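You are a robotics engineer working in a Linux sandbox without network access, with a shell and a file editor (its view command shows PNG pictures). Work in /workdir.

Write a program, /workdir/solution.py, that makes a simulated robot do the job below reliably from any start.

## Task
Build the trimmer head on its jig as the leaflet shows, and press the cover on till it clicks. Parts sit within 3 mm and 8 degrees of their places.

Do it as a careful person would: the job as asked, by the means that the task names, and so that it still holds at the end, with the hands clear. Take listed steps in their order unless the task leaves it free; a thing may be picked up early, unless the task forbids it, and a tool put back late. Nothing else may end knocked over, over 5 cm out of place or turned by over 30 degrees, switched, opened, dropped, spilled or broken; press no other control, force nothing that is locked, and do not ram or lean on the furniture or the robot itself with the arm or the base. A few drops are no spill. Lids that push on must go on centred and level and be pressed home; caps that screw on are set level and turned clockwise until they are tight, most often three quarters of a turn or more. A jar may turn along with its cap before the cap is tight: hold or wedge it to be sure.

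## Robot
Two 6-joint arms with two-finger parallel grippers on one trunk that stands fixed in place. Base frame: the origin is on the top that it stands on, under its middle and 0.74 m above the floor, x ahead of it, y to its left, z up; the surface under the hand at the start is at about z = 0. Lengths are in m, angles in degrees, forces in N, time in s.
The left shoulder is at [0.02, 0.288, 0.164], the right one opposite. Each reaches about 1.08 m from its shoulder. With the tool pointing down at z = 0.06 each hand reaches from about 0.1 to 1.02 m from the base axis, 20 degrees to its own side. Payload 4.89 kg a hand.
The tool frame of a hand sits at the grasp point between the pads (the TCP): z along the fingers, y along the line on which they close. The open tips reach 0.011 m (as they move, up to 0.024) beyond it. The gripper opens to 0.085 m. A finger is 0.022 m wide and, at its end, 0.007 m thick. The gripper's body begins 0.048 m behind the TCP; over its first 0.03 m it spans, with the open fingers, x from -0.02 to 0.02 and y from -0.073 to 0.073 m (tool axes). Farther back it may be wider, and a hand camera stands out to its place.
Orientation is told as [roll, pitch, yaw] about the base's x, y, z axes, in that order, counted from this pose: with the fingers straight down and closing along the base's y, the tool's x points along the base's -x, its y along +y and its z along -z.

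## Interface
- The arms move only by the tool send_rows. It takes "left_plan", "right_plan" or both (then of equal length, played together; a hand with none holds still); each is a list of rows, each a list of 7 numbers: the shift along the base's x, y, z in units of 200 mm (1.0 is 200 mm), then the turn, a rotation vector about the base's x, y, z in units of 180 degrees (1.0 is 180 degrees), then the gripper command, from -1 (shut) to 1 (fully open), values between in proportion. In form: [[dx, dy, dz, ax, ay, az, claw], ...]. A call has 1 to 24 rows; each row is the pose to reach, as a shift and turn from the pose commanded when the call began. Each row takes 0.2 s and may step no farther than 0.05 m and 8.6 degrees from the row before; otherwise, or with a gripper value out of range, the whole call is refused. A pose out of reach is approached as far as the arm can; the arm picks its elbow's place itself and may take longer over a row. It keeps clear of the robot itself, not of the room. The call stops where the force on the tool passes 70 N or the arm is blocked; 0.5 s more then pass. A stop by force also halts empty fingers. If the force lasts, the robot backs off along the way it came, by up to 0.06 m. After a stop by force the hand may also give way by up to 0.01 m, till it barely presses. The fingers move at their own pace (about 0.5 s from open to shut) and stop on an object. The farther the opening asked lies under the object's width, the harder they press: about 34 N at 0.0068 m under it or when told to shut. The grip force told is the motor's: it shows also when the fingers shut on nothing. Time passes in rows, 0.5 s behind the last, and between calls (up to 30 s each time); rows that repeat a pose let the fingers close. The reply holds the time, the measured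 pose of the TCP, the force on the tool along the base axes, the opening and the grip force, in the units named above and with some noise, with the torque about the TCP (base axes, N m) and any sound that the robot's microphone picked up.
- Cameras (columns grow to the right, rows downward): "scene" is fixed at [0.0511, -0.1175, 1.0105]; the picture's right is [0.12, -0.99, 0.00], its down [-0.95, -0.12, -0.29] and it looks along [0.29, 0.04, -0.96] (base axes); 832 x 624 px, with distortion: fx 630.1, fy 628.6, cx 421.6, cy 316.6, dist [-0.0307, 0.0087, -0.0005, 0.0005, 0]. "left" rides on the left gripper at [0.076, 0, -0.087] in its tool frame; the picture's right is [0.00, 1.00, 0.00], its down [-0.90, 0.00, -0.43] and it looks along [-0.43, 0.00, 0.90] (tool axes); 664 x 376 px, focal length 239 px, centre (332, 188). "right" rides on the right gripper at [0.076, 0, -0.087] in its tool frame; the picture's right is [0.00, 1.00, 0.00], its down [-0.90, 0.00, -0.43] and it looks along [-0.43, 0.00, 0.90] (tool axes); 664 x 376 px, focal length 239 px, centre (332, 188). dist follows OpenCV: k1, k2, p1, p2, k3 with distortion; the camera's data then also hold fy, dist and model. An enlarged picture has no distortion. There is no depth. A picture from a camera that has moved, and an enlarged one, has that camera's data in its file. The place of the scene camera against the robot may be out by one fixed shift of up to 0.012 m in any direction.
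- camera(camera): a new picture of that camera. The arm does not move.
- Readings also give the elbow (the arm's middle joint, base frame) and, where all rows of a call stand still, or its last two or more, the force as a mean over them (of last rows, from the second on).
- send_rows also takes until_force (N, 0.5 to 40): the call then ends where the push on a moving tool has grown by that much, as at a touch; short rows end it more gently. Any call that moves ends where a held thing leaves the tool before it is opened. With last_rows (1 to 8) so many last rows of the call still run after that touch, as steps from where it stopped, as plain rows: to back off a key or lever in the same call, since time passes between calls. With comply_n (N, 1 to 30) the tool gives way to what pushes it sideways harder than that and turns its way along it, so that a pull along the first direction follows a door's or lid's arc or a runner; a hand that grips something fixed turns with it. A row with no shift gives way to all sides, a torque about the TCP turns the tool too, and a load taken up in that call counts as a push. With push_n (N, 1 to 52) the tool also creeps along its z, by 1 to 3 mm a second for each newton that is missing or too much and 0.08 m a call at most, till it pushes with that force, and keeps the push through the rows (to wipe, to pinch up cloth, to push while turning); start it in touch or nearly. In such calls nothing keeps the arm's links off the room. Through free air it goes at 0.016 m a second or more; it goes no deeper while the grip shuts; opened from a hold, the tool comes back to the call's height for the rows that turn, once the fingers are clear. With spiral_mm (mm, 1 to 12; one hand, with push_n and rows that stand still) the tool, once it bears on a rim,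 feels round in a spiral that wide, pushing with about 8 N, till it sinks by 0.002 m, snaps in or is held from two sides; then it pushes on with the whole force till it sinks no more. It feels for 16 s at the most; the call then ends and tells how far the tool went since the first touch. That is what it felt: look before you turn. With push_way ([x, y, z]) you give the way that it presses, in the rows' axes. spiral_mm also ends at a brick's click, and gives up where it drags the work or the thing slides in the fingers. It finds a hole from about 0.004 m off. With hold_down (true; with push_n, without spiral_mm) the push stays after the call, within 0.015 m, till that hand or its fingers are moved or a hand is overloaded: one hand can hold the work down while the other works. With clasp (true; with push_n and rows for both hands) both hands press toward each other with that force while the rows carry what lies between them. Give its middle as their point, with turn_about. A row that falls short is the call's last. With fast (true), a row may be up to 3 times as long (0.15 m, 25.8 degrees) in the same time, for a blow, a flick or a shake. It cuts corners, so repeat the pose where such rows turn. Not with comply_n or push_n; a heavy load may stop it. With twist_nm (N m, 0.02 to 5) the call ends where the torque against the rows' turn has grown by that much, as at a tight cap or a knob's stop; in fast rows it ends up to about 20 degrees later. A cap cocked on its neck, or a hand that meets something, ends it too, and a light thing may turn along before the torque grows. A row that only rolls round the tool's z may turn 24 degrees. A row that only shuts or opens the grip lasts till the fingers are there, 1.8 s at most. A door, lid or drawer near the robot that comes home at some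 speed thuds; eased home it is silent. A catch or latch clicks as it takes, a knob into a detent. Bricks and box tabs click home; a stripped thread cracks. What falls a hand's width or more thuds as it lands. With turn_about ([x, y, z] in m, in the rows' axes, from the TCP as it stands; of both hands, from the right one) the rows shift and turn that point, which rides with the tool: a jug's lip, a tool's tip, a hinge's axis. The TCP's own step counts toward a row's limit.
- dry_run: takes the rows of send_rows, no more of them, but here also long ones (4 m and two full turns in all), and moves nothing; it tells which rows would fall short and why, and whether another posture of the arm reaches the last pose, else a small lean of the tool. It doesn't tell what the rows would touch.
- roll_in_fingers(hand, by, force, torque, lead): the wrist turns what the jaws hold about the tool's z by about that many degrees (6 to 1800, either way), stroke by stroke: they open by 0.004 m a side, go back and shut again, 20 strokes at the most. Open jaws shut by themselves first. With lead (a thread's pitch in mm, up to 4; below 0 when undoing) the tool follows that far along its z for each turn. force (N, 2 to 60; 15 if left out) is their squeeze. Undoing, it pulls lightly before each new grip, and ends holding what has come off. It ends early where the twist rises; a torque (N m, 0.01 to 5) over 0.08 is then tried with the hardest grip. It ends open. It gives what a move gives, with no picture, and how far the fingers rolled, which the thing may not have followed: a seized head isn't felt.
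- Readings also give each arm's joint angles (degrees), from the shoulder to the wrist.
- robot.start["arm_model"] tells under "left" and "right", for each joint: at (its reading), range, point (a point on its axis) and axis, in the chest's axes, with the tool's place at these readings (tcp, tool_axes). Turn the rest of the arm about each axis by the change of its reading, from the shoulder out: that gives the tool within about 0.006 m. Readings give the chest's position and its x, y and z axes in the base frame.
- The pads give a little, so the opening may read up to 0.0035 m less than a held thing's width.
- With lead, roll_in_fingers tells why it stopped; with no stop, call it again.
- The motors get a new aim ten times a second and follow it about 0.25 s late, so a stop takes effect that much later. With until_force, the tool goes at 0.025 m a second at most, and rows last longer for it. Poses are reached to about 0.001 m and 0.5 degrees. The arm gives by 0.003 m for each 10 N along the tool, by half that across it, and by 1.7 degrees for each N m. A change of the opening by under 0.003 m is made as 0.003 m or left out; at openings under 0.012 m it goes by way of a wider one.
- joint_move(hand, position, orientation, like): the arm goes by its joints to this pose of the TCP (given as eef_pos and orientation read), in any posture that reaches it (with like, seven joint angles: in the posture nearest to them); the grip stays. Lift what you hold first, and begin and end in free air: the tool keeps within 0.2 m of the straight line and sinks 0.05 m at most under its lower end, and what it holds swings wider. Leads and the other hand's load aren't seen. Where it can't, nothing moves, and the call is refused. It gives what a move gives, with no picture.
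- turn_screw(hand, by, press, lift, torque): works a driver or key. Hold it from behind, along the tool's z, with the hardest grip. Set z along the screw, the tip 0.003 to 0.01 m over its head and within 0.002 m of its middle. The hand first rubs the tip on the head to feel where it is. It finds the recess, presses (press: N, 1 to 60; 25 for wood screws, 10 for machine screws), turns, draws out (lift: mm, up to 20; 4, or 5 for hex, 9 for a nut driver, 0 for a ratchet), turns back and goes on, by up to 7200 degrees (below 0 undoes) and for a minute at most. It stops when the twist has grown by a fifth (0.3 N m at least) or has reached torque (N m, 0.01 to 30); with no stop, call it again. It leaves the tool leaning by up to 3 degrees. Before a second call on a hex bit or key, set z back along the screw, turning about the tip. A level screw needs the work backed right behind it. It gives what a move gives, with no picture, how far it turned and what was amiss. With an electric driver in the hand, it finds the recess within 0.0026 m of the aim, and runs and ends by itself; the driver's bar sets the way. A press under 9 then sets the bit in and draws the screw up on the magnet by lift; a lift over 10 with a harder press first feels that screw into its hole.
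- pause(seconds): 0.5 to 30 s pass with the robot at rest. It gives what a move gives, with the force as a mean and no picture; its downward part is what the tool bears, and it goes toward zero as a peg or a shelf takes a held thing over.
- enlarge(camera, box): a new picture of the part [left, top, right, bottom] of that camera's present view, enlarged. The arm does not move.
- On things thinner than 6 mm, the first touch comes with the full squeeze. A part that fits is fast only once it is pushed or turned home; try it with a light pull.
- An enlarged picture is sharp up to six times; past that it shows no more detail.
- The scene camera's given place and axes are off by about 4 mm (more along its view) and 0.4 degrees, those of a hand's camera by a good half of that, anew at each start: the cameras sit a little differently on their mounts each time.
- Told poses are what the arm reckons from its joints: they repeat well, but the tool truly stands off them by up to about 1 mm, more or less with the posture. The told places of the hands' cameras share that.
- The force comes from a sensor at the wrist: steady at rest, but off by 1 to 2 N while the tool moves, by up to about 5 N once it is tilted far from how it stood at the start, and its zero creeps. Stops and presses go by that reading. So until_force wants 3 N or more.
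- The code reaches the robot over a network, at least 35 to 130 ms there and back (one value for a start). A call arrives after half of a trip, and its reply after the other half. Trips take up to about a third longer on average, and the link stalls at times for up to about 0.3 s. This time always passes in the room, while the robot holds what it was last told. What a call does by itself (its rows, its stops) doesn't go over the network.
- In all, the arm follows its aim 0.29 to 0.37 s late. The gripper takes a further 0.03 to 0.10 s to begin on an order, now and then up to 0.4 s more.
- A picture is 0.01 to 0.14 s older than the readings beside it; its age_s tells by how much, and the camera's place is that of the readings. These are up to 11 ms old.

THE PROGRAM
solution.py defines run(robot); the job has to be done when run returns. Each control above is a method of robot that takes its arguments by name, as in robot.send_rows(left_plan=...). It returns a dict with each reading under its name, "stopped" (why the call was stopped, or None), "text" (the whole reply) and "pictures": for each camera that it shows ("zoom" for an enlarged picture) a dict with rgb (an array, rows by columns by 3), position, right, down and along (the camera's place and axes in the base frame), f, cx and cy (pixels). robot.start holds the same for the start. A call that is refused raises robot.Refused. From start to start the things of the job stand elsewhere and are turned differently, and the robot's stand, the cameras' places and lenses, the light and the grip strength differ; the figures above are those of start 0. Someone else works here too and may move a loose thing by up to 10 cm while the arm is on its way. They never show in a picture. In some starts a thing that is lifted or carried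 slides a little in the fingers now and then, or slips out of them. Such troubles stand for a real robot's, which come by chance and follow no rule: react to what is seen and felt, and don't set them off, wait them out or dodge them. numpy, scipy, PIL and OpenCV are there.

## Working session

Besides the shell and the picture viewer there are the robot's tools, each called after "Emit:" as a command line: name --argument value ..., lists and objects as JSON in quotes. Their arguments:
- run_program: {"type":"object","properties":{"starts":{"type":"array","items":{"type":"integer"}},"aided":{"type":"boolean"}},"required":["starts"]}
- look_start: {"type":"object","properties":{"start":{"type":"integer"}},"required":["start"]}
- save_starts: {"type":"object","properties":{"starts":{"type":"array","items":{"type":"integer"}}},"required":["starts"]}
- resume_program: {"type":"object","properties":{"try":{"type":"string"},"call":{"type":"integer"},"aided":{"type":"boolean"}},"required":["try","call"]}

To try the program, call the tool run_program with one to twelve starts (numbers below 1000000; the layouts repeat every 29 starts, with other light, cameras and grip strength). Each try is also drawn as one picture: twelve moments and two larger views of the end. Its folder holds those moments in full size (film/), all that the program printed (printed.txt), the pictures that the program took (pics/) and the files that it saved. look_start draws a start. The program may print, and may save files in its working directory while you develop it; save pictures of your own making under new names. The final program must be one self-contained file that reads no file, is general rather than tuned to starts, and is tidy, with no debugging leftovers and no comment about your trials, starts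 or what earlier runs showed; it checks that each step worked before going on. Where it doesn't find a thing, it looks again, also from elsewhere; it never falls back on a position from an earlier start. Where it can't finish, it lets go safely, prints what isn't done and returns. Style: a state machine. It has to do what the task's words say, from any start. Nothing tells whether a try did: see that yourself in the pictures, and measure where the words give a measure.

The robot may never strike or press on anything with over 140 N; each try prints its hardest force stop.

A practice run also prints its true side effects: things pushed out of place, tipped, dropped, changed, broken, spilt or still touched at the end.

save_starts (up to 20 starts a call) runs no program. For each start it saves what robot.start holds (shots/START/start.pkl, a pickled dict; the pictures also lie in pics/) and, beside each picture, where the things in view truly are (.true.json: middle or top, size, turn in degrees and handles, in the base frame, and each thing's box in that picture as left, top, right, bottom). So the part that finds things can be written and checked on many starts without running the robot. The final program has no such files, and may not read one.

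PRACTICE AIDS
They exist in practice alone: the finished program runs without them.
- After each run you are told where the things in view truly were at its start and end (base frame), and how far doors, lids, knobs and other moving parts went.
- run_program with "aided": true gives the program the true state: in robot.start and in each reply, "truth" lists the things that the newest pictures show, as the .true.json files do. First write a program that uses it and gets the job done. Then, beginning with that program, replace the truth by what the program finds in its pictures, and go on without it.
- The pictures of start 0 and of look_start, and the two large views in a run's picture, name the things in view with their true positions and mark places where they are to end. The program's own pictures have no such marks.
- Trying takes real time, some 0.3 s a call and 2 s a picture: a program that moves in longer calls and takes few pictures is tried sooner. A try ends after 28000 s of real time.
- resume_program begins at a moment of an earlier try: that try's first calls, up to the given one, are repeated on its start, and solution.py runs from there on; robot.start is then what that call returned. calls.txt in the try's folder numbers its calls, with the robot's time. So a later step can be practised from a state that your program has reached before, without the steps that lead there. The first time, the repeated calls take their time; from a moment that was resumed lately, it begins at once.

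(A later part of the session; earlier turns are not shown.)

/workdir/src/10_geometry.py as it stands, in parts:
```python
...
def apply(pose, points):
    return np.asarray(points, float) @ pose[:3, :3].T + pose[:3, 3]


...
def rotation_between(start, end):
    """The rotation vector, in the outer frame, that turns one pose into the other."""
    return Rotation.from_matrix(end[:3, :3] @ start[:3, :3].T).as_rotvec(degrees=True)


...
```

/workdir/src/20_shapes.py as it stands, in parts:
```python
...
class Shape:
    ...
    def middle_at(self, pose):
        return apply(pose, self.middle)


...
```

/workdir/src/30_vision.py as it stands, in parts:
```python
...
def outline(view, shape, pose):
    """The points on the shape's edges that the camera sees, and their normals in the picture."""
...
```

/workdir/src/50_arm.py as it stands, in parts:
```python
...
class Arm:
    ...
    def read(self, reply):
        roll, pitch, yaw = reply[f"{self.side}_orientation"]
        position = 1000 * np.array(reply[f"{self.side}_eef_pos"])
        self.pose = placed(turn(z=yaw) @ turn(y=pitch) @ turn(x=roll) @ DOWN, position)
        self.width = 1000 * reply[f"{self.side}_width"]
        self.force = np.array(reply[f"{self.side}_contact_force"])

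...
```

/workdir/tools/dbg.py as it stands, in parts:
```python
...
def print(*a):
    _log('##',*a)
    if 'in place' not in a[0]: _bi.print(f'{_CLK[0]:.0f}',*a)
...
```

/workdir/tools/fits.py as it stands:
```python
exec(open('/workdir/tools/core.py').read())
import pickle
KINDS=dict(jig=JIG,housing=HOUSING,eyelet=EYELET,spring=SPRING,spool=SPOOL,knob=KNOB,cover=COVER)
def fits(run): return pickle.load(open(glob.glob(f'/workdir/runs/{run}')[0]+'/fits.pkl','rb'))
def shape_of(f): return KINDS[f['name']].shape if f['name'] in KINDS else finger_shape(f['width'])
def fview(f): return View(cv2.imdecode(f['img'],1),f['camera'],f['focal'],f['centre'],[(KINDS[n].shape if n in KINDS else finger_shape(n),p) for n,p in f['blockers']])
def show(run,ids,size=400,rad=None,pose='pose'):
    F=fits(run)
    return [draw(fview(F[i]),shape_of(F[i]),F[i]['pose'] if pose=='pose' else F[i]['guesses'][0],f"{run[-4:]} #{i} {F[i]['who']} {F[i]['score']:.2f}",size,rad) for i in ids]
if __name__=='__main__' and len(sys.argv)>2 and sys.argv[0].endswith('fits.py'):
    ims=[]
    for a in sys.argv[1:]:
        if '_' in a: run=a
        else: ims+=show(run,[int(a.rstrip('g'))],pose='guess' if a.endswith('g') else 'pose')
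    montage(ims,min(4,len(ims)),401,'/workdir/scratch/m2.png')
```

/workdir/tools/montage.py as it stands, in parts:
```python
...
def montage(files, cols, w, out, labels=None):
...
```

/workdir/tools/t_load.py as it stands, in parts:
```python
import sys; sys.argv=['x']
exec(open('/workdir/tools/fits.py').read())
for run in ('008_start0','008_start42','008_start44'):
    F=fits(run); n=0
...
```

```bash
cd /workdir; for s in 73 62; do n=$(grep -n "## insert" runs/009_start$s/log.txt | head -1 | cut -d: -f1); sed -n "$((n-13)),$((n+16))p" runs/009_start$s/log.txt | cut -c1-165; echo; done; n=$(grep -n "## insert" runs/009_start67/log.txt | head -1 | cut -d: -f1); sed -n "$((n-9)),$((n+12))p" runs/009_start67/log.txt | cut -c1-165
```

```text
 122.8    l n1  at [302.7 298.3  83.5] rv[  0.2   0.2 -80.2] err[-0.5  0.6 -0.2] w 30.4 F[0.2 0.3 0.5]  
 125.7    l n11 {'until_force': 6} at [302.9 297.4  41.2] rv[ -0.1  -0.2 -79.7] err[-0.3 -0.3  0.3] w 30.0 F[0.2 0.5 0.2]  
 125.7    fit#32 track eyelet 0.71 mid[303.3 297.7  21.7] lean 0.5 yaw 10.1 d[ 0.1 -0.   0.2]
 127.1    l n2  at [302.9 297.4  41.3] rv[ -0.1  -0.2 -79.7] err[-0.3 -0.3  0.4] w 9.9 F[0.7 0.4 0.4]  
 127.1 INSERT second eyelet left cpu 10
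 128.5    l n3  at [302.9 297.9 124.5] rv[ -0.1  -0.2 -79.7] err[-0.3  0.2  0.8] w 9.9 F[ 0.6  0.3 -0.9]  
 131.4    l n11  at [376.1   6.1 123.3] rv[-0.   0.1  0.6] err[-0.2 -0.2 -0.4] w 9.9 F[ 0.4  0.8 -0.1]  
 132.8    l n3  at [376.7   6.3 120.2] rv[-0.   0.1  0.5] err[0.4 0.  0.5] w 9.9 F[-0.2  0.5  0.1]  
 132.8    fit#33 sight_load eyelet 0.72 mid[376.7   6.3 100.2] lean 0.0 yaw 90.5 d[ 0.3  0.  -3.5]
 132.8    load second eyelet taken [ 0.3 -0.  19.5] slid [-0.   0.   0.1] turned [ 0.1  0.  -0.2]
 132.8    fit#34 track housing 0.57 mid[376.1  49.5  58.1] lean 0.3 yaw 90.0 d[ 0.4 -0.3 -0.1]
 134.2    l n1  at [376.8   6.3 120.2] rv[0.  0.1 0. ] err[0.3 0.4 0.3] w 9.9 F[ 0.2  0.5 -0.1]  
 137.0    l n11 {'until_force': 6} at [376.6   5.5  85.8] rv[0.  0.1 0. ] err[ 0.1 -0.4  9.5] w 9.9 F[0.3 0.4 0.6] stopped in row 11 (left hand): the force on the to
 137.0 ## insert: the second eyelet stopped 3.5 mm from its seat
 137.0 RECOVER second eyelet left cpu 11
 138.1    l n2  at [375.9   5.7 119.4] rv[0.  0.1 0. ] err[-0.7  0.2 -0.4] w 9.9 F[ 0.5  0.5 -0.2]  
 138.1 INSERT second eyelet left cpu 11
 139.4    l n3  at [376.1   5.9 120.3] rv[-0.2  0.6  0. ] err[-0.4 -0.   0.5] w 9.9 F[-0.1  0.3 -0.5]  
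 139.4    fit#35 sight_load eyelet 0.68 mid[376.2   5.8  96.8] lean 0.6 yaw 90.0 d[ 0.6 -0.  -7. ]
 139.4    load second eyelet taken [ 0.3 -0.  19.5] slid [-0.6 -0.   4. ] turned [ 0.1  0.3 -0.2]
 139.4    fit#36 track housing 0.56 mid[376.   49.4  58.3] lean 0.3 yaw 90.6 d[-0.1 -0.1  0.2]
 140.8    l n1  at [376.    5.8 120.2] rv[-0.   0.1  0.5] err[-0.1 -0.   0.2] w 9.9 F[ 0.1  0.6 -0.4]  
 143.5    l n10 {'until_force': 6} at [376.2   5.8  86.2] rv[-0.   0.1  0.5] err[ 0.1 -0.   5.8] w 9.9 F[0.1 0.4 1.5] stopped in row 10 (left hand): the force on the
 143.5 RELEASE second eyelet left cpu 11
 144.8    l n2  at [376.2   5.8  86.2] rv[-0.   0.1  0.5] err[0. 0. 0.] w 19.8 F[0.2 0.3 0.5]  
 145.7    l n1  at [376.3   5.9 109.8] rv[-0.   0.1  0.5] err[ 0.1  0.1 -0.2] w 19.8 F[ 0.1  0.1 -0.6]  
 145.7 CHECK second eyelet left cpu 11
 147.0    l n3  at [376.9   6.7 147.7] rv[ 0.1  0.2 -0. ] err[0.4 0.9 0. ] w 19.8 F[-0.1  0.2 -0.7]  
 148.7    l n2  at [376.9   6.7 147.6] rv[ 0.1  0.2 -0. ] err[ 0.3  0.6 -0.1] w 85.1 F[ 0.2  0.3 -0.9]  
 148.7    fit#37 track eyelet 0.73 mid[375.9   5.9  64.3] lean 0.5 yaw 90.6 d[-0.5  0.1  1.4]

  77.3    l n1  at [315.6 232.3  84.2] rv[  0.    0.  -51.2] err[-0.5 -0.6  0.3] w 30.0 F[-0.1  0.3  0.6]  
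  80.3    l n11 {'until_force': 6} at [316.1 232.6  40.6] rv[ -0.1   0.  -51.2] err[ 0.  -0.3 -0.4] w 30.0 F[-0.4  0.2  0.7]  
  80.3    fit#27 track eyelet 0.72 mid[316.1 232.9  21.6] lean 0.5 yaw 38.8 d[0.  0.  0.1]
  81.8    l n2  at [316.1 232.6  40.6] rv[  0.    0.  -51.2] err[ 0.  -0.3 -0.4] w 10.0 F[-0.4  0.4  0.8]  
  81.8 INSERT second eyelet left cpu 10
  83.3    l n3  at [316.2 232.7 122.2] rv[  0.    0.  -51.2] err[ 0.1 -0.2 -0.5] w 10.0 F[-0.3  0.  -0.6]  
  86.1    l n10  at [326.2 -43.3 122.3] rv[0.2 0.5 0.2] err[-0.4  0.  -0.4] w 10.0 F[-0.3  0.8  0. ]  
  87.5    l n3  at [326.4 -43.5 118.9] rv[0.1 0.4 0.3] err[-0.2 -0.2  0.2] w 10.0 F[-0.5  0.1  0.2]  
  87.5    fit#28 sight_load eyelet 0.69 mid[326.3 -43.5  99.3] lean 0.2 yaw 90.3 d[ 0.3  0.  -3.6]
  87.5    load second eyelet taken [ 0.3  0.  19. ] slid [-0.   0.   0.1] turned [ 0.1  0.1 -0.1]
  87.5    fit#29 track housing 0.49 mid[325.9  -0.1  57.8] lean 0.2 yaw 89.6 d[-0.1 -0.3  0.1]
  89.1    l n1  at [326.4 -43.5 118.9] rv[ 0.1  0.4 -0.6] err[0.4 0.2 0.1] w 10.0 F[-0.6  0.2  0.2]  
  92.0    l n11 {'until_force': 6} at [326.7 -43.8  84.6] rv[ 0.1  0.4 -0.6] err[ 0.7 -0.1  9.1] w 10.0 F[-0.8  0.5  1.3] stopped in row 11 (left hand): the force on
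  92.0 ## insert: the second eyelet stopped 3.1 mm from its seat
  92.0 RECOVER second eyelet left cpu 10
  93.2    l n2  at [326.4 -43.4 118.7] rv[ 0.1  0.4 -0.6] err[-0.3  0.4 -0.3] w 10.0 F[-0.2  0.2 -0.4]  
  93.2 INSERT second eyelet left cpu 10
  94.6    l n3  at [325.4 -43.6 118.9] rv[ 0.1  0.4 -0.6] err[-0.6  0.1 -0.1] w 10.0 F[ 0.   0.3 -0.4]  
  94.6    fit#30 sight_load eyelet 0.64 mid[325.3 -43.6  96.9] lean 0.2 yaw 89.4 d[ 0.3  0.  -5.9]
  94.6    load second eyelet taken [ 0.3  0.  19. ] slid [-0.3 -0.   2.9] turned [-0.1  0.3 -0.1]
  94.6    fit#31 track housing 0.48 mid[325.9   0.3  57.8] lean 0.3 yaw 89.8 d[-0.   0.3  0. ]
  96.1    l n1  at [325.4 -43.6 118.8] rv[ 0.1  0.4 -0.1] err[-0.4 -0.3 -0.1] w 10.0 F[-0.2  0.2 -0.4]  
  99.1    l n11 {'until_force': 6} at [325.8 -43.1  84.6] rv[ 0.1  0.4 -0.1] err[-0.   0.2  6.2] w 10.0 F[-0.1  0.2  1.2] stopped in row 11 (left hand): the force on
  99.1 RELEASE second eyelet left cpu 10
 100.5    l n2  at [325.8 -43.1  84.6] rv[ 0.1  0.4 -0.1] err[0. 0. 0.] w 19.7 F[-0.4  0.5  0.7]  
 101.5    l n1  at [325.6 -43.1 110.1] rv[-0.1  0.3 -0.1] err[-0.2  0.  -0. ] w 19.7 F[-0.2  0.2 -0.4]  
 101.5 CHECK second eyelet left cpu 10
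 102.9    l n3  at [325.2 -42.6 147.2] rv[-0.4 -0.3 -0.1] err[-0.5  0.5 -0.4] w 19.7 F[-0.2  0.2  0.1]  
 104.5    l n2  at [325.2 -42.6 147. ] rv[-0.4 -0.3 -0.1] err[-0.4  0.3 -0.5] w 84.8 F[-0.5 -0.1 -0.1]  
 104.5    fit#32 track eyelet 0.57 mid[325.1 -43.   63.8] lean 0.5 yaw 90.0 d[-0.7  0.3  1.4]

  36.1    l n2  at [404.  144.6  48.6] rv[-0.1  0.1  3.6] err[ 0.5 -0.2  0.3] w 14.1 F[0.3 0.8 1. ]  
  36.1 INSERT housing left cpu 14
  37.2    l n2  at [403.3 144.7 105.2] rv[-0.1  0.1  3.6] err[-0.2 -0.1  0.5] w 14.1 F[ 0.1 -0.1 -1.2]  
  39.3    l n7  at [375.2   0.5 104. ] rv[-0.1  0.4  0.3] err[ 0.2  0.4 -0.5] w 14.1 F[-0.2  0.6 -1. ]  
  39.3    fit#33 sight_load housing 0.56 mid[374.7   0.4  83.3] lean 0.4 yaw 94.7 d[-0.2 -0.  -4.3]
  39.3    load housing taken [ 0.2 -0.  19.4] slid [ 0.  -0.   1.4] turned [ 0.1  0.1 -2. ]
  39.3    fit#34 track jig 0.63 mid[374.9   0.1  29.1] lean 0.4 yaw 0.0 d[ 0.1 -0.   0.1]
  40.9    l n1  at [375.2   0.6 103.7] rv[ 0.3 -0.  -1.7] err[-0.   0.5 -0.6] w 14.1 F[ 0.3  0.7 -0.8]  
  42.9    l n8 {'until_force': 6} at [375.7  -0.1  84.9] rv[ 0.1 -0.1 -1.8] err[ 0.5 -0.2 11.5] w 14.1 F[ 0.6 -0.1  1.1] stopped in row 7 (left hand): the force on t
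  42.9 ## insert: the housing stopped 5.5 mm from its seat
  42.9 RECOVER housing left cpu 15
  43.8    l n1  at [375.3   0.2 105.9] rv[ 0.1 -0.1 -1.7] err[-0.4  0.3 -0.2] w 14.1 F[ 0.2 -0.1 -1.2]  
  43.8 INSERT housing left cpu 15
  45.1    l n3  at [375.4   0.3 105.6] rv[-0.2  0.2 -1.7] err[ 0.2  0.2 -0.3] w 14.1 F[ 0.5 -0.2 -1. ]  
  45.1    fit#35 sight_load housing 0.53 mid[375.    0.2  84.9] lean 0.3 yaw 92.4 d[-0.2 -0.  -4.3]
  45.1    load housing taken [ 0.2 -0.  19.4] slid [ 0.1 -0.   1.3] turned [ 0.1  0.2 -4.3]
  45.1    fit#36 track jig 0.58 mid[375.1   0.4  29.1] lean 0.4 yaw 0.0 d[0.2 0.4 0.1]
  46.7    l n1  at [375.4   0.3 106.4] rv[-0.2  0.3 -4. ] err[-0.1 -0.1  0.6] w 14.1 F[ 0.1  0.3 -1.5]  
  49.2    l n9 {'until_force': 6} at [375.5  -0.1  77.7] rv[-0.1 -0.4 -4. ] err[-0.  -0.5  4.3] w 14.1 F[0.5 0.2 0.6] stopped in row 9 (left hand): the force on the 
  49.2 RELEASE housing left cpu 15
  50.5    l n2  at [374.9   0.6  77.9] rv[-0.1 -0.4 -4. ] err[-0.6  0.7  0.2] w 24.9 F[0.1 0.1 0.6]  
  51.5    l n1  at [375.    0.5 113.6] rv[-0.2 -0.5 -4. ] err[-0.5  0.6  0.4] w 24.9 F[ 0.4  0.2 -0.2]  
```

View /workdir/runs/009_start73/film.png

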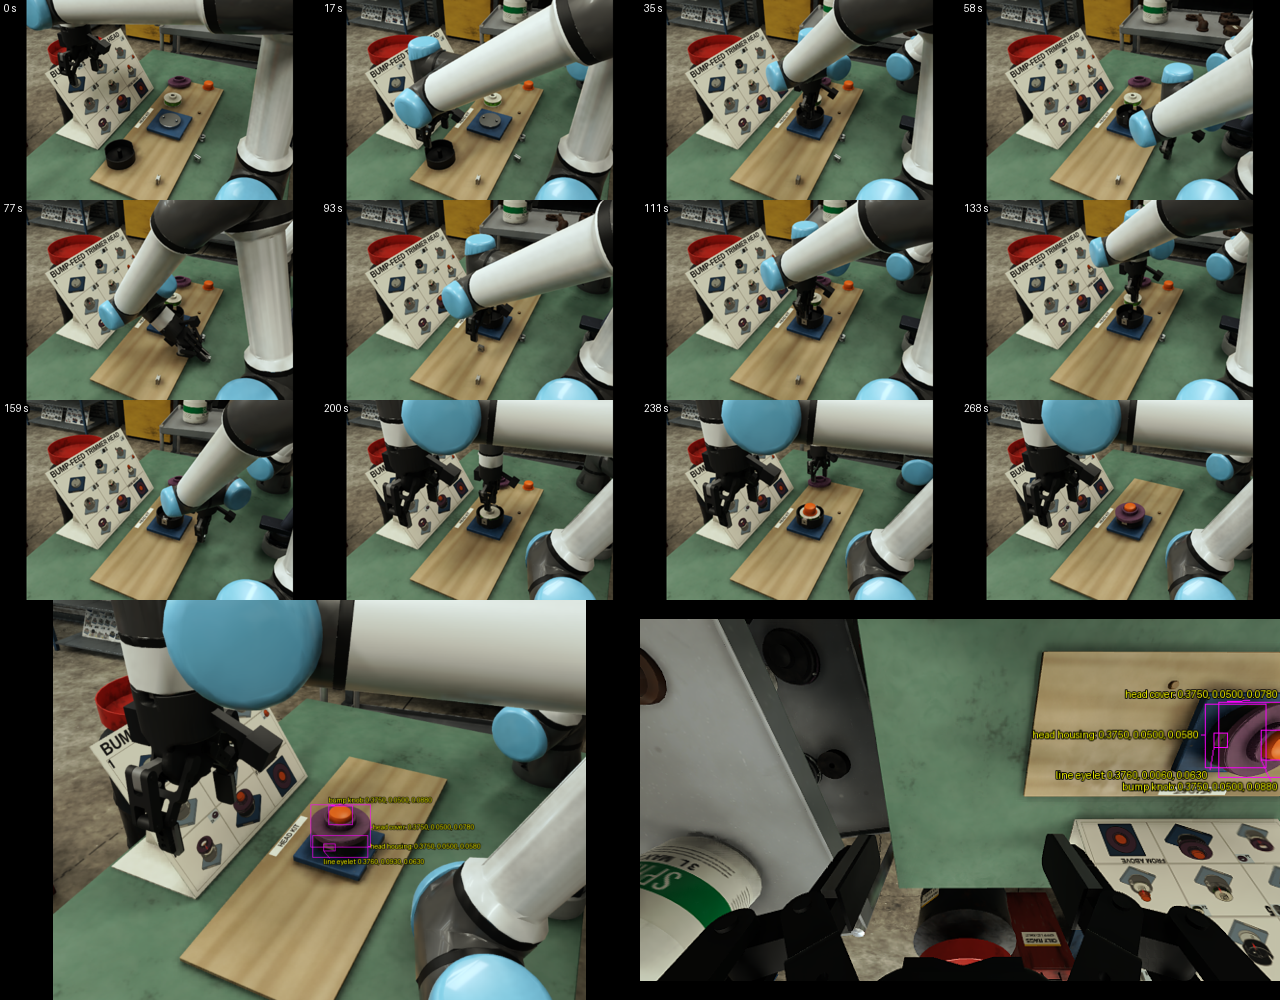

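```bash
cd /workdir && grep "identify eyelet\|^ *[0-9.]* SEARCH\|## insp" runs/009_start67/log.txt | cut -c1-140; echo; grep "identify eyelet\|^ *[0-9.]* SEARCH\|## insp" runs/009_start84/log.txt | cut -c1-140; echo; grep -h "  load " runs/009_*/log.txt | python -c "
import sys,re
for l in sys.stdin:
    v=[abs(float(x)) for x in re.findall(r'-?\d+\.\d*',l.split('slid')[1])]
    if max(v[:3])>0.6 or max(v[3:])>0.8: print(l,end='')"
```

```text
   2.6 SEARCH housing left cpu 1
   7.4    fit#10 identify eyelet 0.47 mid[ 541.7 -160.1    5.4] lean 88.2 yaw 104.3 d[ 8.  11.2 -5.6]
   7.4    fit#11 identify eyelet 0.54 mid[467.9 222.2  21.4] lean 1.7 yaw 59.2 d[ -4.1 -10.8   0. ]
   7.4    fit#12 identify eyelet 0.38 mid[543.3 -89.1   5.4] lean 84.7 yaw 97.3 d[ 8.  12.7 -5.6]
   7.4    fit#13 identify eyelet 0.53 mid[383.  197.9  15.8] lean 89.8 yaw 43.0 d[-0.6 -1.4 -5.6]
   7.4    fit#14 identify eyelet 0.28 mid[393.2 173.3  54.8] lean 89.8 yaw -5.6 d[13.3  4.4 -5.6]
   7.4    fit#15 identify eyelet 0.74 mid[419.8 195.7  20.4] lean 89.8 yaw 79.4 d[-0.7 -4.6 -1. ]
   7.4    fit#16 identify eyelet 0.29 mid[415.3 171.9  59.4] lean 89.7 yaw 79.7 d[ 1.4  2.2 -1. ]
   7.4    fit#17 identify eyelet 0.47 mid[ 541.7 -160.     5.4] lean 88.2 yaw 106.7 d[ 8.  11.2 -5.6]
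   7.4    fit#18 identify eyelet 0.55 mid[468.  222.3  21.4] lean 2.1 yaw 58.7 d[ -4.  -10.7   0. ]
   7.4    fit#19 identify eyelet 0.38 mid[543.2 -89.1   5.4] lean 84.7 yaw 99.5 d[ 8.  12.7 -5.6]
   7.4    fit#20 identify eyelet 0.53 mid[383.  197.9  15.8] lean 89.8 yaw -2.8 d[-0.5 -1.4 -5.6]
   7.4    fit#21 identify eyelet 0.29 mid[393.7 176.3  54.8] lean 89.8 yaw 106.8 d[13.9  7.4 -5.6]
   7.4    fit#22 identify eyelet 0.51 mid[435.3 235.7  21.5] lean 1.1 yaw -0.6 d[-1.8  0.4  0.1]
   7.4    fit#23 identify eyelet 0.20 mid[536.4 -21.    5.4] lean 85.2 yaw -1.5 d[ 1.  -8.7 -5.6]
   7.4    fit#24 identify eyelet 0.51 mid[467.3 221.7  21.5] lean 0.9 yaw 57.2 d[-1.3 -1.3  0.1]
   7.4    fit#25 identify eyelet 0.29 mid[538.9 138.8   5.4] lean 84.8 yaw -7.2 d[ 1.9 11.8 -5.6]
   7.4    fit#26 identify eyelet 0.29 mid[ 540.1 -126.3    5.4] lean 84.2 yaw -115.6 d[  5.2 -14.9  -5.6]
   7.4    fit#27 identify eyelet 0.37 mid[548.  -27.    5.4] lean 84.7 yaw -127.6 d[ 12.8 -14.3  -5.6]
   7.4    fit#28 identify eyelet 0.21 mid[555.8 117.5   5.4] lean 86.9 yaw -145.7 d[18.8 -6.6 -5.6]
   7.4    fit#29 identify eyelet 0.27 mid[ 537.3 -178.5    5.4] lean 88.9 yaw 31.5 d[ 4.  -2.5 -5.6]
  56.9    fit#38 identify eyelet 0.16 mid[438.5 212.8  16. ] lean 89.5 yaw -98.1 d[19.3 17.1 -5.6]
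  56.9 ## inspect: the first eyelet is not where it was
  58.4 SEARCH first eyelet left cpu 16
  63.4    fit#39 identify eyelet 0.45 mid[ 542.7 -161.1    5.4] lean 89.9 yaw 95.2 d[ 8.2  9.5 -5.6]
  63.4    fit#40 identify eyelet 0.38 mid[543.1 -89.1   5.4] lean 84.6 yaw 93.1 d[ 8.7 13.1 -5.6]
  63.4    fit#41 identify eyelet 0.55 mid[435.7 236.1  21.7] lean 1.6 yaw 0.2 d[-1.9  0.3  0.1]
  63.4    fit#42 identify eyelet 0.21 mid[546.2   3.3  11. ] lean 2.8 yaw 161.8 d[10.3 17.  -0. ]
  63.4    fit#43 identify eyelet 0.29 mid[539.  144.2   5.4] lean 85.6 yaw -4.5 d[ 1.7 16.7 -5.6]
  63.4    fit#44 identify eyelet 0.25 mid[ 543.8 -115.7    5.4] lean 89.8 yaw -74.8 d[ 9.  -4.9 -5.6]
  63.4    fit#45 identify eyelet 0.38 mid[545.2 -23.9   5.4] lean 84.9 yaw -128.3 d[  8.8 -13.3  -5.6]
  63.4    fit#46 identify eyelet 0.26 mid[484.3 -53.8   5.3] lean 89.0 yaw 160.4 d[ 1.4  8.8 -5.7]
  63.4    fit#47 identify eyelet 0.24 mid[481.  -56.3  15.9] lean 88.6 yaw 164.2 d[ 1.3  8.9 -5.7]
  63.4    fit#48 identify eyelet 0.71 mid[470.7 230.9  11. ] lean 2.9 yaw 56.7 d[-14.8 -13.6   0. ]
  63.4    fit#49 identify eyelet 0.54 mid[468.  222.1  21.6] lean 1.8 yaw 59.4 d[-14.3 -13.4   0. ]
  63.4    fit#50 identify eyelet 0.44 mid[461.3 202.9  44.6] lean 2.7 yaw 58.9 d[-14.1 -12.8  -0.2]
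  74.4    fit#51 identify eyelet 0.71 mid[468.  221.7  21.5] lean 0.4 yaw 56.7 d[ 1.7 -9.2 -0.1]
  74.4    fit#52 identify eyelet 0.21 mid[457.  223.7  44.6] lean 1.3 yaw 61.3 d[ 0.5 -7.2 -0.2]
  74.4 ## inspect: the first eyelet is not where it was
  76.3 SEARCH first eyelet left cpu 22
  81.5    fit#53 identify eyelet 0.46 mid[ 542.5 -160.     5.4] lean 88.3 yaw 99.0 d[ 8.9 11.1 -5.6]
  81.5    fit#54 identify eyelet 0.38 mid[543.8 -89.    5.4] lean 84.6 yaw 97.0 d[ 8.8 13.8 -5.6]
  81.5    fit#55 identify eyelet 0.54 mid[435.4 235.9  21.7] lean 1.9 yaw 0.5 d[-2.1  0.3  0.1]
  81.5    fit#56 identify eyelet 0.19 mid[553.7  -6.8   5.4] lean 87.7 yaw -134.2 d[18.5  5.1 -5.6]
  81.5    fit#57 identify eyelet 0.25 mid[533.5 143.4  11. ] lean 1.0 yaw 0.4 d[-4.7 11.9  0. ]
  81.5    fit#58 identify eyelet 0.29 mid[ 540.5 -126.4    5.4] lean 84.1 yaw -121.3 d[  5.5 -16.2  -5.6]
  81.5    fit#59 identify eyelet 0.29 mid[544.4 -14.6   5.4] lean 85.1 yaw -123.3 d[  8.8 -18.8  -5.6]
  81.5    fit#60 identify eyelet 0.24 mid[484.7 -53.8   5.3] lean 89.1 yaw 165.7 d[ 1.2  9.2 -5.7]
  81.5    fit#61 identify eyelet 0.18 mid[478.2 -56.3  16. ] lean 88.7 yaw 82.7 d[-2.2  9.4 -5.6]
  81.5    fit#62 identify eyelet 0.22 mid[552.3 128.3   5.4] lean 89.4 yaw -15.0 d[14.7  3.9 -5.6]
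  81.5    fit#63 identify eyelet 0.27 mid[ 550.3 -167.7   10. ] lean 89.8 yaw 28.4 d[15.6  6.3 -1. ]
  81.5    fit#64 identify eyelet 0.39 mid[544.3 -21.8   5.4] lean 84.9 yaw -123.6 d[ 8.8 -2.  -5.6]
  81.5    fit#65 identify eyelet 0.69 mid[470.7 230.8  11. ] lean 2.4 yaw 56.9 d[-17.4 -11.1   0. ]
  81.5    fit#66 identify eyelet 0.55 mid[468.  221.9  21.6] lean 1.7 yaw 58.6 d[-16.9 -10.9   0. ]
  81.5    fit#67 identify eyelet 0.43 mid[461.2 202.5  44.7] lean 2.2 yaw 59.2 d[-16.7 -10.7  -0.1]
  94.2    fit#68 identify eyelet 0.72 mid[468.  221.6  21.5] lean 0.5 yaw 56.7 d[ 1.9 -9.1 -0.1]
  94.2    fit#69 identify eyelet 0.21 mid[456.6 223.4  44.7] lean 2.0 yaw 61.5 d[ 0.4 -7.1 -0.1]
  94.2 ## inspect: the first eyelet is not where it was
  96.2 SEARCH first eyelet left cpu 29
 101.6    fit#70 identify eyelet 0.47 mid[ 542.7 -159.4    5.4] lean 88.2 yaw 91.4 d[ 8.1 11.2 -5.6]
 101.6    fit#71 identify eyelet 0.38 mid[544.1 -88.4   5.4] lean 84.6 yaw 102.1 d[ 9.5 14.1 -5.6]
 101.6    fit#72 identify eyelet 0.18 mid[552.4  -5.7   5.4] lean 89.7 yaw -148.4 d[16.3  4.5 -5.6]
 101.6    fit#73 identify eyelet 0.56 mid[435.4 235.9  21.7] lean 1.3 yaw -0.3 d[-2.3  0.5  0.1]
 108.8    fit#74 identify eyelet 0.66 mid[436.  235.6  21.7] lean 0.6 yaw -0.8 d[ 0.5 -0.2  0.1]
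 136.5    fit#80 identify eyelet 0.74 mid[467.8 221.7  21.6] lean 0.5 yaw 56.7 d[-0.1 -0.6 -0. ]

   2.5 SEARCH housing left cpu 1
   7.2    fit#12 identify eyelet 0.67 mid[295.8  95.5  21.1] lean 0.5 yaw 21.7 d[0.9 1.1 0.1]
   7.2    fit#13 identify eyelet 0.59 mid[451.  221.1  20. ] lean 89.9 yaw 72.7 d[-2.5 -3.9 -1. ]
   7.2    fit#14 identify eyelet 0.30 mid[457.6 198.   55.1] lean 90.0 yaw 67.9 d[13.5  5.5 -5.6]
  42.4    fit#21 identify eyelet 0.74 mid[297.4  96.   21. ] lean 0.2 yaw 21.8 d[1.3 0.5 0.3]
  68.7    fit#27 identify eyelet 0.03 mid[454.6 236.4  15.1] lean 89.8 yaw 172.8 d[ 3.9 15.3 -5.6]
  68.7 ## inspect: the second eyelet is not where it was
  70.1 SEARCH second eyelet left cpu 10
  75.2    fit#28 identify eyelet 0.72 mid[307.1 287.8  20.7] lean 5.7 yaw 161.9 d[ 0.  -0.1  0. ]
  81.0    fit#29 identify eyelet 0.77 mid[309.5 288.   20.9] lean 0.0 yaw 161.8 d[2.4 0.1 0.2]

  94.6    load second eyelet taken [ 0.3  0.  19. ] slid [-0.3 -0.   2.9] turned [-0.1  0.3 -0.1]
 180.4    load knob taken [-0.2  0.  14.9] slid [-0.  -0.1  3.2] turned [ 0.2 -0.2  0. ]
  39.3    load housing taken [ 0.2 -0.  19.4] slid [ 0.  -0.   1.4] turned [ 0.1  0.1 -2. ]
  45.1    load housing taken [ 0.2 -0.  19.4] slid [ 0.1 -0.   1.3] turned [ 0.1  0.2 -4.3]
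 225.7    load cover taken [-0.1  0.  19.7] slid [ 0.1 -0.1  5.2] turned [ 0.   0.1 -0. ]
 139.4    load second eyelet taken [ 0.3 -0.  19.5] slid [-0.6 -0.   4. ] turned [ 0.1  0.3 -0.2]
 164.4    load spring taken [-0.1  0.  25.9] slid [0.  0.1 0.9] turned [ 0.  -0.2  0. ]
 186.6    load knob taken [ 0.1  0.  13.8] slid [ 0.  -0.   2.9] turned [0.  0.1 0. ]
```

```bash
cd /workdir && cat > scratch/v.py <<'EOF'
import sys; sys.argv=['x']
exec(open('/workdir/tools/fits.py').read())
def share(f):
    v=fview(f); S=shape_of(f); a=len(outline(v,S,f['pose'])[0]); b=len(outline(replace(v,blockers=[]),S,f['pose'])[0]); return a,b
for run,ids in (('009_start67',(10,11,13,15,22,48,49,50)),('009_start84',(13,)),('008_start0',(13,14,27,36,43,50,57,63,82))):
    F=fits(run)
    for i in ids: print(run,i,F[i]['who'],F[i]['name'],round(F[i]['score'],2),share(F[i]))
ims=show('009_start67',(10,11,13,15,22,48),400,30)+show('009_start84',(13,),400,30)+show('008_start0',(13,),400,30)
montage(ims,4,401,'/workdir/scratch/m2.png')
EOF
python scratch/v.py
```

```text
009_start67 10 identify eyelet 0.47 (186, 186)
009_start67 11 identify eyelet 0.54 (175, 175)
009_start67 13 identify eyelet 0.53 (79, 194)
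009_start67 15 identify eyelet 0.74 (47, 200)
009_start67 22 identify eyelet 0.51 (112, 112)
009_start67 48 identify eyelet 0.71 (71, 175)
009_start67 49 identify eyelet 0.54 (175, 175)
009_start67 50 identify eyelet 0.44 (176, 176)
009_start84 13 identify eyelet 0.59 (84, 200)
008_start0 13 identify eyelet 0.47 (100, 196)
008_start0 14 identify eyelet 0.47 (84, 195)
008_start0 27 track eyelet 0.69 (178, 180)
008_start0 36 track eyelet 0.76 (179, 180)
008_start0 43 track spring 0.53 (117, 171)
008_start0 50 track spring 0.54 (111, 165)
008_start0 57 track spool 0.73 (254, 254)
008_start0 63 track knob 0.66 (172, 172)
008_start0 82 track cover 0.66 (310, 357)
```

View /workdir/scratch/m2.png

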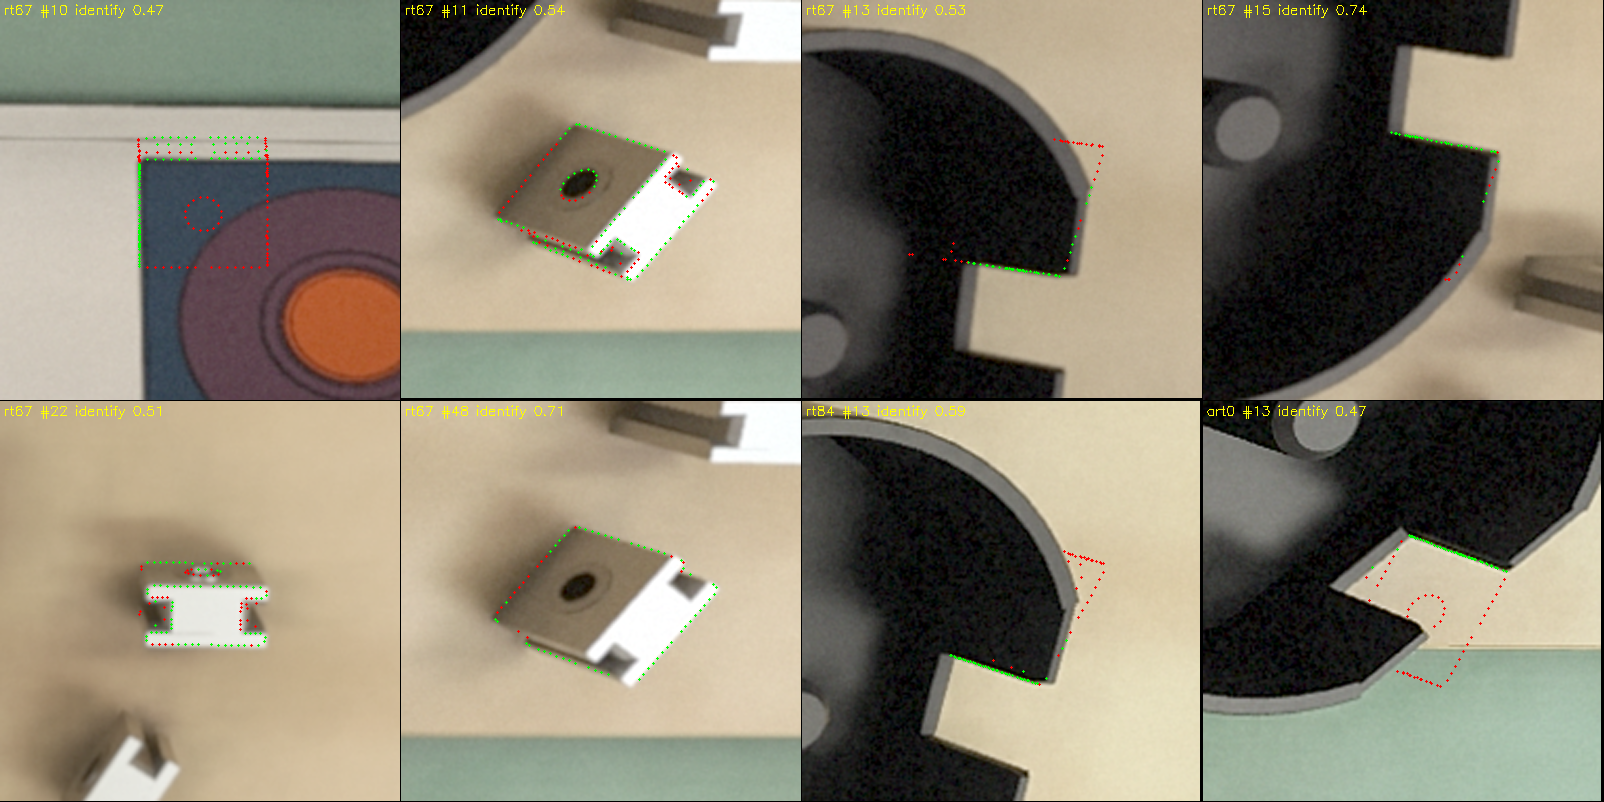

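```bash
cd /workdir && for s in 76 77; do grep -B3 -A1 "slipped" runs/009_start$s/log.txt | cut -c1-250; grep -A30 slipped runs/009_start$s/log.txt | grep identify | cut -c1-130; done; cat > scratch/v.py <<'EOF'
import sys; sys.argv=['x']
exec(open('/workdir/tools/fits.py').read())
import collections
R=collections.defaultdict(list); SC=collections.defaultdict(list)
for run in sorted(glob.glob('runs/009*')):
    F=fits(run[5:])
    for i,f in enumerate(F):
        if f['who']=='track': SC[f['name'],tuple(f['freedom'])].append(f['score'])
        if f['who']=='sight_load':
            S=shape_of(f); T=f['axes']; held=inv(T)@f['guesses'][1]
            R[f['name']].append(np.r_[apply(inv(T),S.middle_at(f['pose']))-S.middle_at(held),rotation_between(held,inv(T)@f['pose']),f['score']])
for k,v in R.items(): v=np.array(v); print(k,len(v),'min',v.min(0),'max',v.max(0))
for k,v in SC.items(): print(k,len(v),np.percentile(v,[0,10,50,100]))
EOF
python scratch/v.py
```

```text
  29.4 INSERT housing left cpu 7
  32.3    l n2  at [399.7 166.2 105.2] rv[ 0.2  0.1 80.5] err[-0.2 -0.5  0.3] w 24.1 F[-0.6 -0.1 -0.2]  
  32.3    l n2  at [399.7 166.2 105.2] rv[ 0.2  0.1 80.5] err[-0.2 -0.5  0.3] w 24.1 F[-0.6 -0.1 -0.2]  
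  32.3 ## insert: the housing slipped out of the fingers
  32.3 RECOVER housing left cpu 7
--
  57.6 INSERT housing left cpu 9
  60.0    l n2  at [403.8 165.  104.7] rv[ 0.   0.  81.5] err[ 0.  -0.1  0. ] w 24.1 F[0.1 0.1 0.1]  
  60.0    l n2  at [403.8 165.  104.7] rv[ 0.   0.  81.5] err[-0.1 -0.3 -0.2] w 24.1 F[0.1 0.1 0.1]  
  60.0 ## insert: the housing slipped out of the fingers
  60.0 RECOVER housing left cpu 9
  40.6    fit#15 identify housing 0.72 mid[405.4 165.   30. ] lean 0.6 yaw -8.5 d[1.1 0.6 0.2]
  46.5    fit#16 identify housing 0.75 mid[404.7 164.4  29.5] lean 0.2 yaw 171.5 d[-0.8 -0.6 -0.3]
  68.4    fit#19 identify housing 0.72 mid[405.2 164.9  30.1] lean 0.6 yaw -8.6 d[1.1 1.6 0.3]
  74.3    fit#20 identify housing 0.75 mid[404.4 164.5  29.7] lean 0.2 yaw -8.6 d[-1.  -0.4 -0.1]
 133.2 INSERT spool right cpu 12
 135.8    r n2  at [ 477.1 -107.   141.3] rv[-0.1 -0.2 -0.3] err[ 0.1  0.1 -0.1] w 42.1 F[ 0.7  0.4 -0.1]  
 135.8    r n3  at [ 477.1 -107.   141.3] rv[-0.1 -0.2 -0.3] err[-0.2 -0.  -0.2] w 42.1 F[ 0.7  0.4 -0.1]  
 135.8 ## insert: the spool slipped out of the fingers
 135.8 RECOVER spool right cpu 12
 143.4    fit#40 identify spool 0.68 mid[ 476.5 -107.3   28. ] lean 0.2 yaw 0.0 d[-1.3  8.8 10. ]
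 143.4    fit#41 identify spool 0.68 mid[ 476.5 -107.2   28.2] lean 0.2 yaw 0.0 d[ 1.8  2.3 -0.7]
 149.3    fit#42 identify spool 0.71 mid[ 476.8 -107.5   27.8] lean 0.2 yaw 0.0 d[ 0.7 -0.2 -1.1]
housing 13 min [-0.05 -0.05 -0.05 -0.2  -0.3  -4.56  0.53] max [0.17 0.06 1.32 0.19 0.25 0.1  0.67]
eyelet 26 min [-0.95 -0.08  0.31 -0.45 -0.41 -0.46  0.55] max [-0.2   0.05  4.    0.53  0.3   0.35  0.73]
spring 12 min [-1.03 -0.24 -2.95 -0.53 -2.29 -0.24  0.44] max [2.45 0.2  1.82 0.66 2.6  0.12 0.52]
spool 12 min [-0.02 -0.08 -0.06 -0.25 -0.24 -0.01  0.55] max [0.13 0.07 0.34 0.14 0.12 0.   0.68]
knob 12 min [-0.29 -0.11 -0.13 -0.37 -0.72 -0.01  0.58] max [0.13 0.05 3.47 0.36 0.24 0.01 0.69]
cover 12 min [-0.   -0.13 -0.01 -0.13 -0.38 -0.01  0.5 ] max [0.18 0.03 5.05 0.08 0.2  0.   0.61]
('housing', (30, 30, 6, 12, 12, 30)) 28 [0.53 0.56 0.62 0.66]
('jig', (1, 1, 0.3, 0.3, 0.3, 1)) 13 [0.57 0.58 0.69 0.81]
('housing', (10, 10, 1, 3, 3, 30)) 12 [0.55 0.58 0.59 0.67]
('eyelet', (30, 30, 0.5, 2, 2, 30)) 52 [0.63 0.65 0.71 0.81]
('housing', (1, 1, 0.3, 0.3, 0.3, 1)) 62 [0.41 0.43 0.5  0.62]
('eyelet', (10, 10, 1, 3, 3, 30)) 24 [0.57 0.61 0.65 0.78]
('spring', (30, 30, 0.5, 2, 2, 30)) 34 [0.43 0.45 0.51 0.61]
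('spring', (10, 10, 1, 3, 3, 30)) 12 [0.46 0.47 0.5  0.55]
('spool', (30, 30, 6, 12, 12, 30)) 26 [0.61 0.64 0.67 0.71]
('spool', (10, 10, 1, 3, 3, 30)) 12 [0.64 0.66 0.72 0.74]
('knob', (30, 30, 6, 12, 12, 30)) 24 [0.56 0.62 0.71 0.73]
('spool', (1, 1, 0.3, 0.3, 0.3, 1)) 12 [0.6  0.6  0.62 0.66]
('knob', (10, 10, 1, 3, 3, 30)) 12 [0.63 0.64 0.66 0.69]
('cover', (30, 30, 6, 12, 12, 30)) 24 [0.52 0.54 0.65 0.71]
('cover', (10, 10, 1, 3, 3, 30)) 12 [0.56 0.58 0.67 0.69]
```

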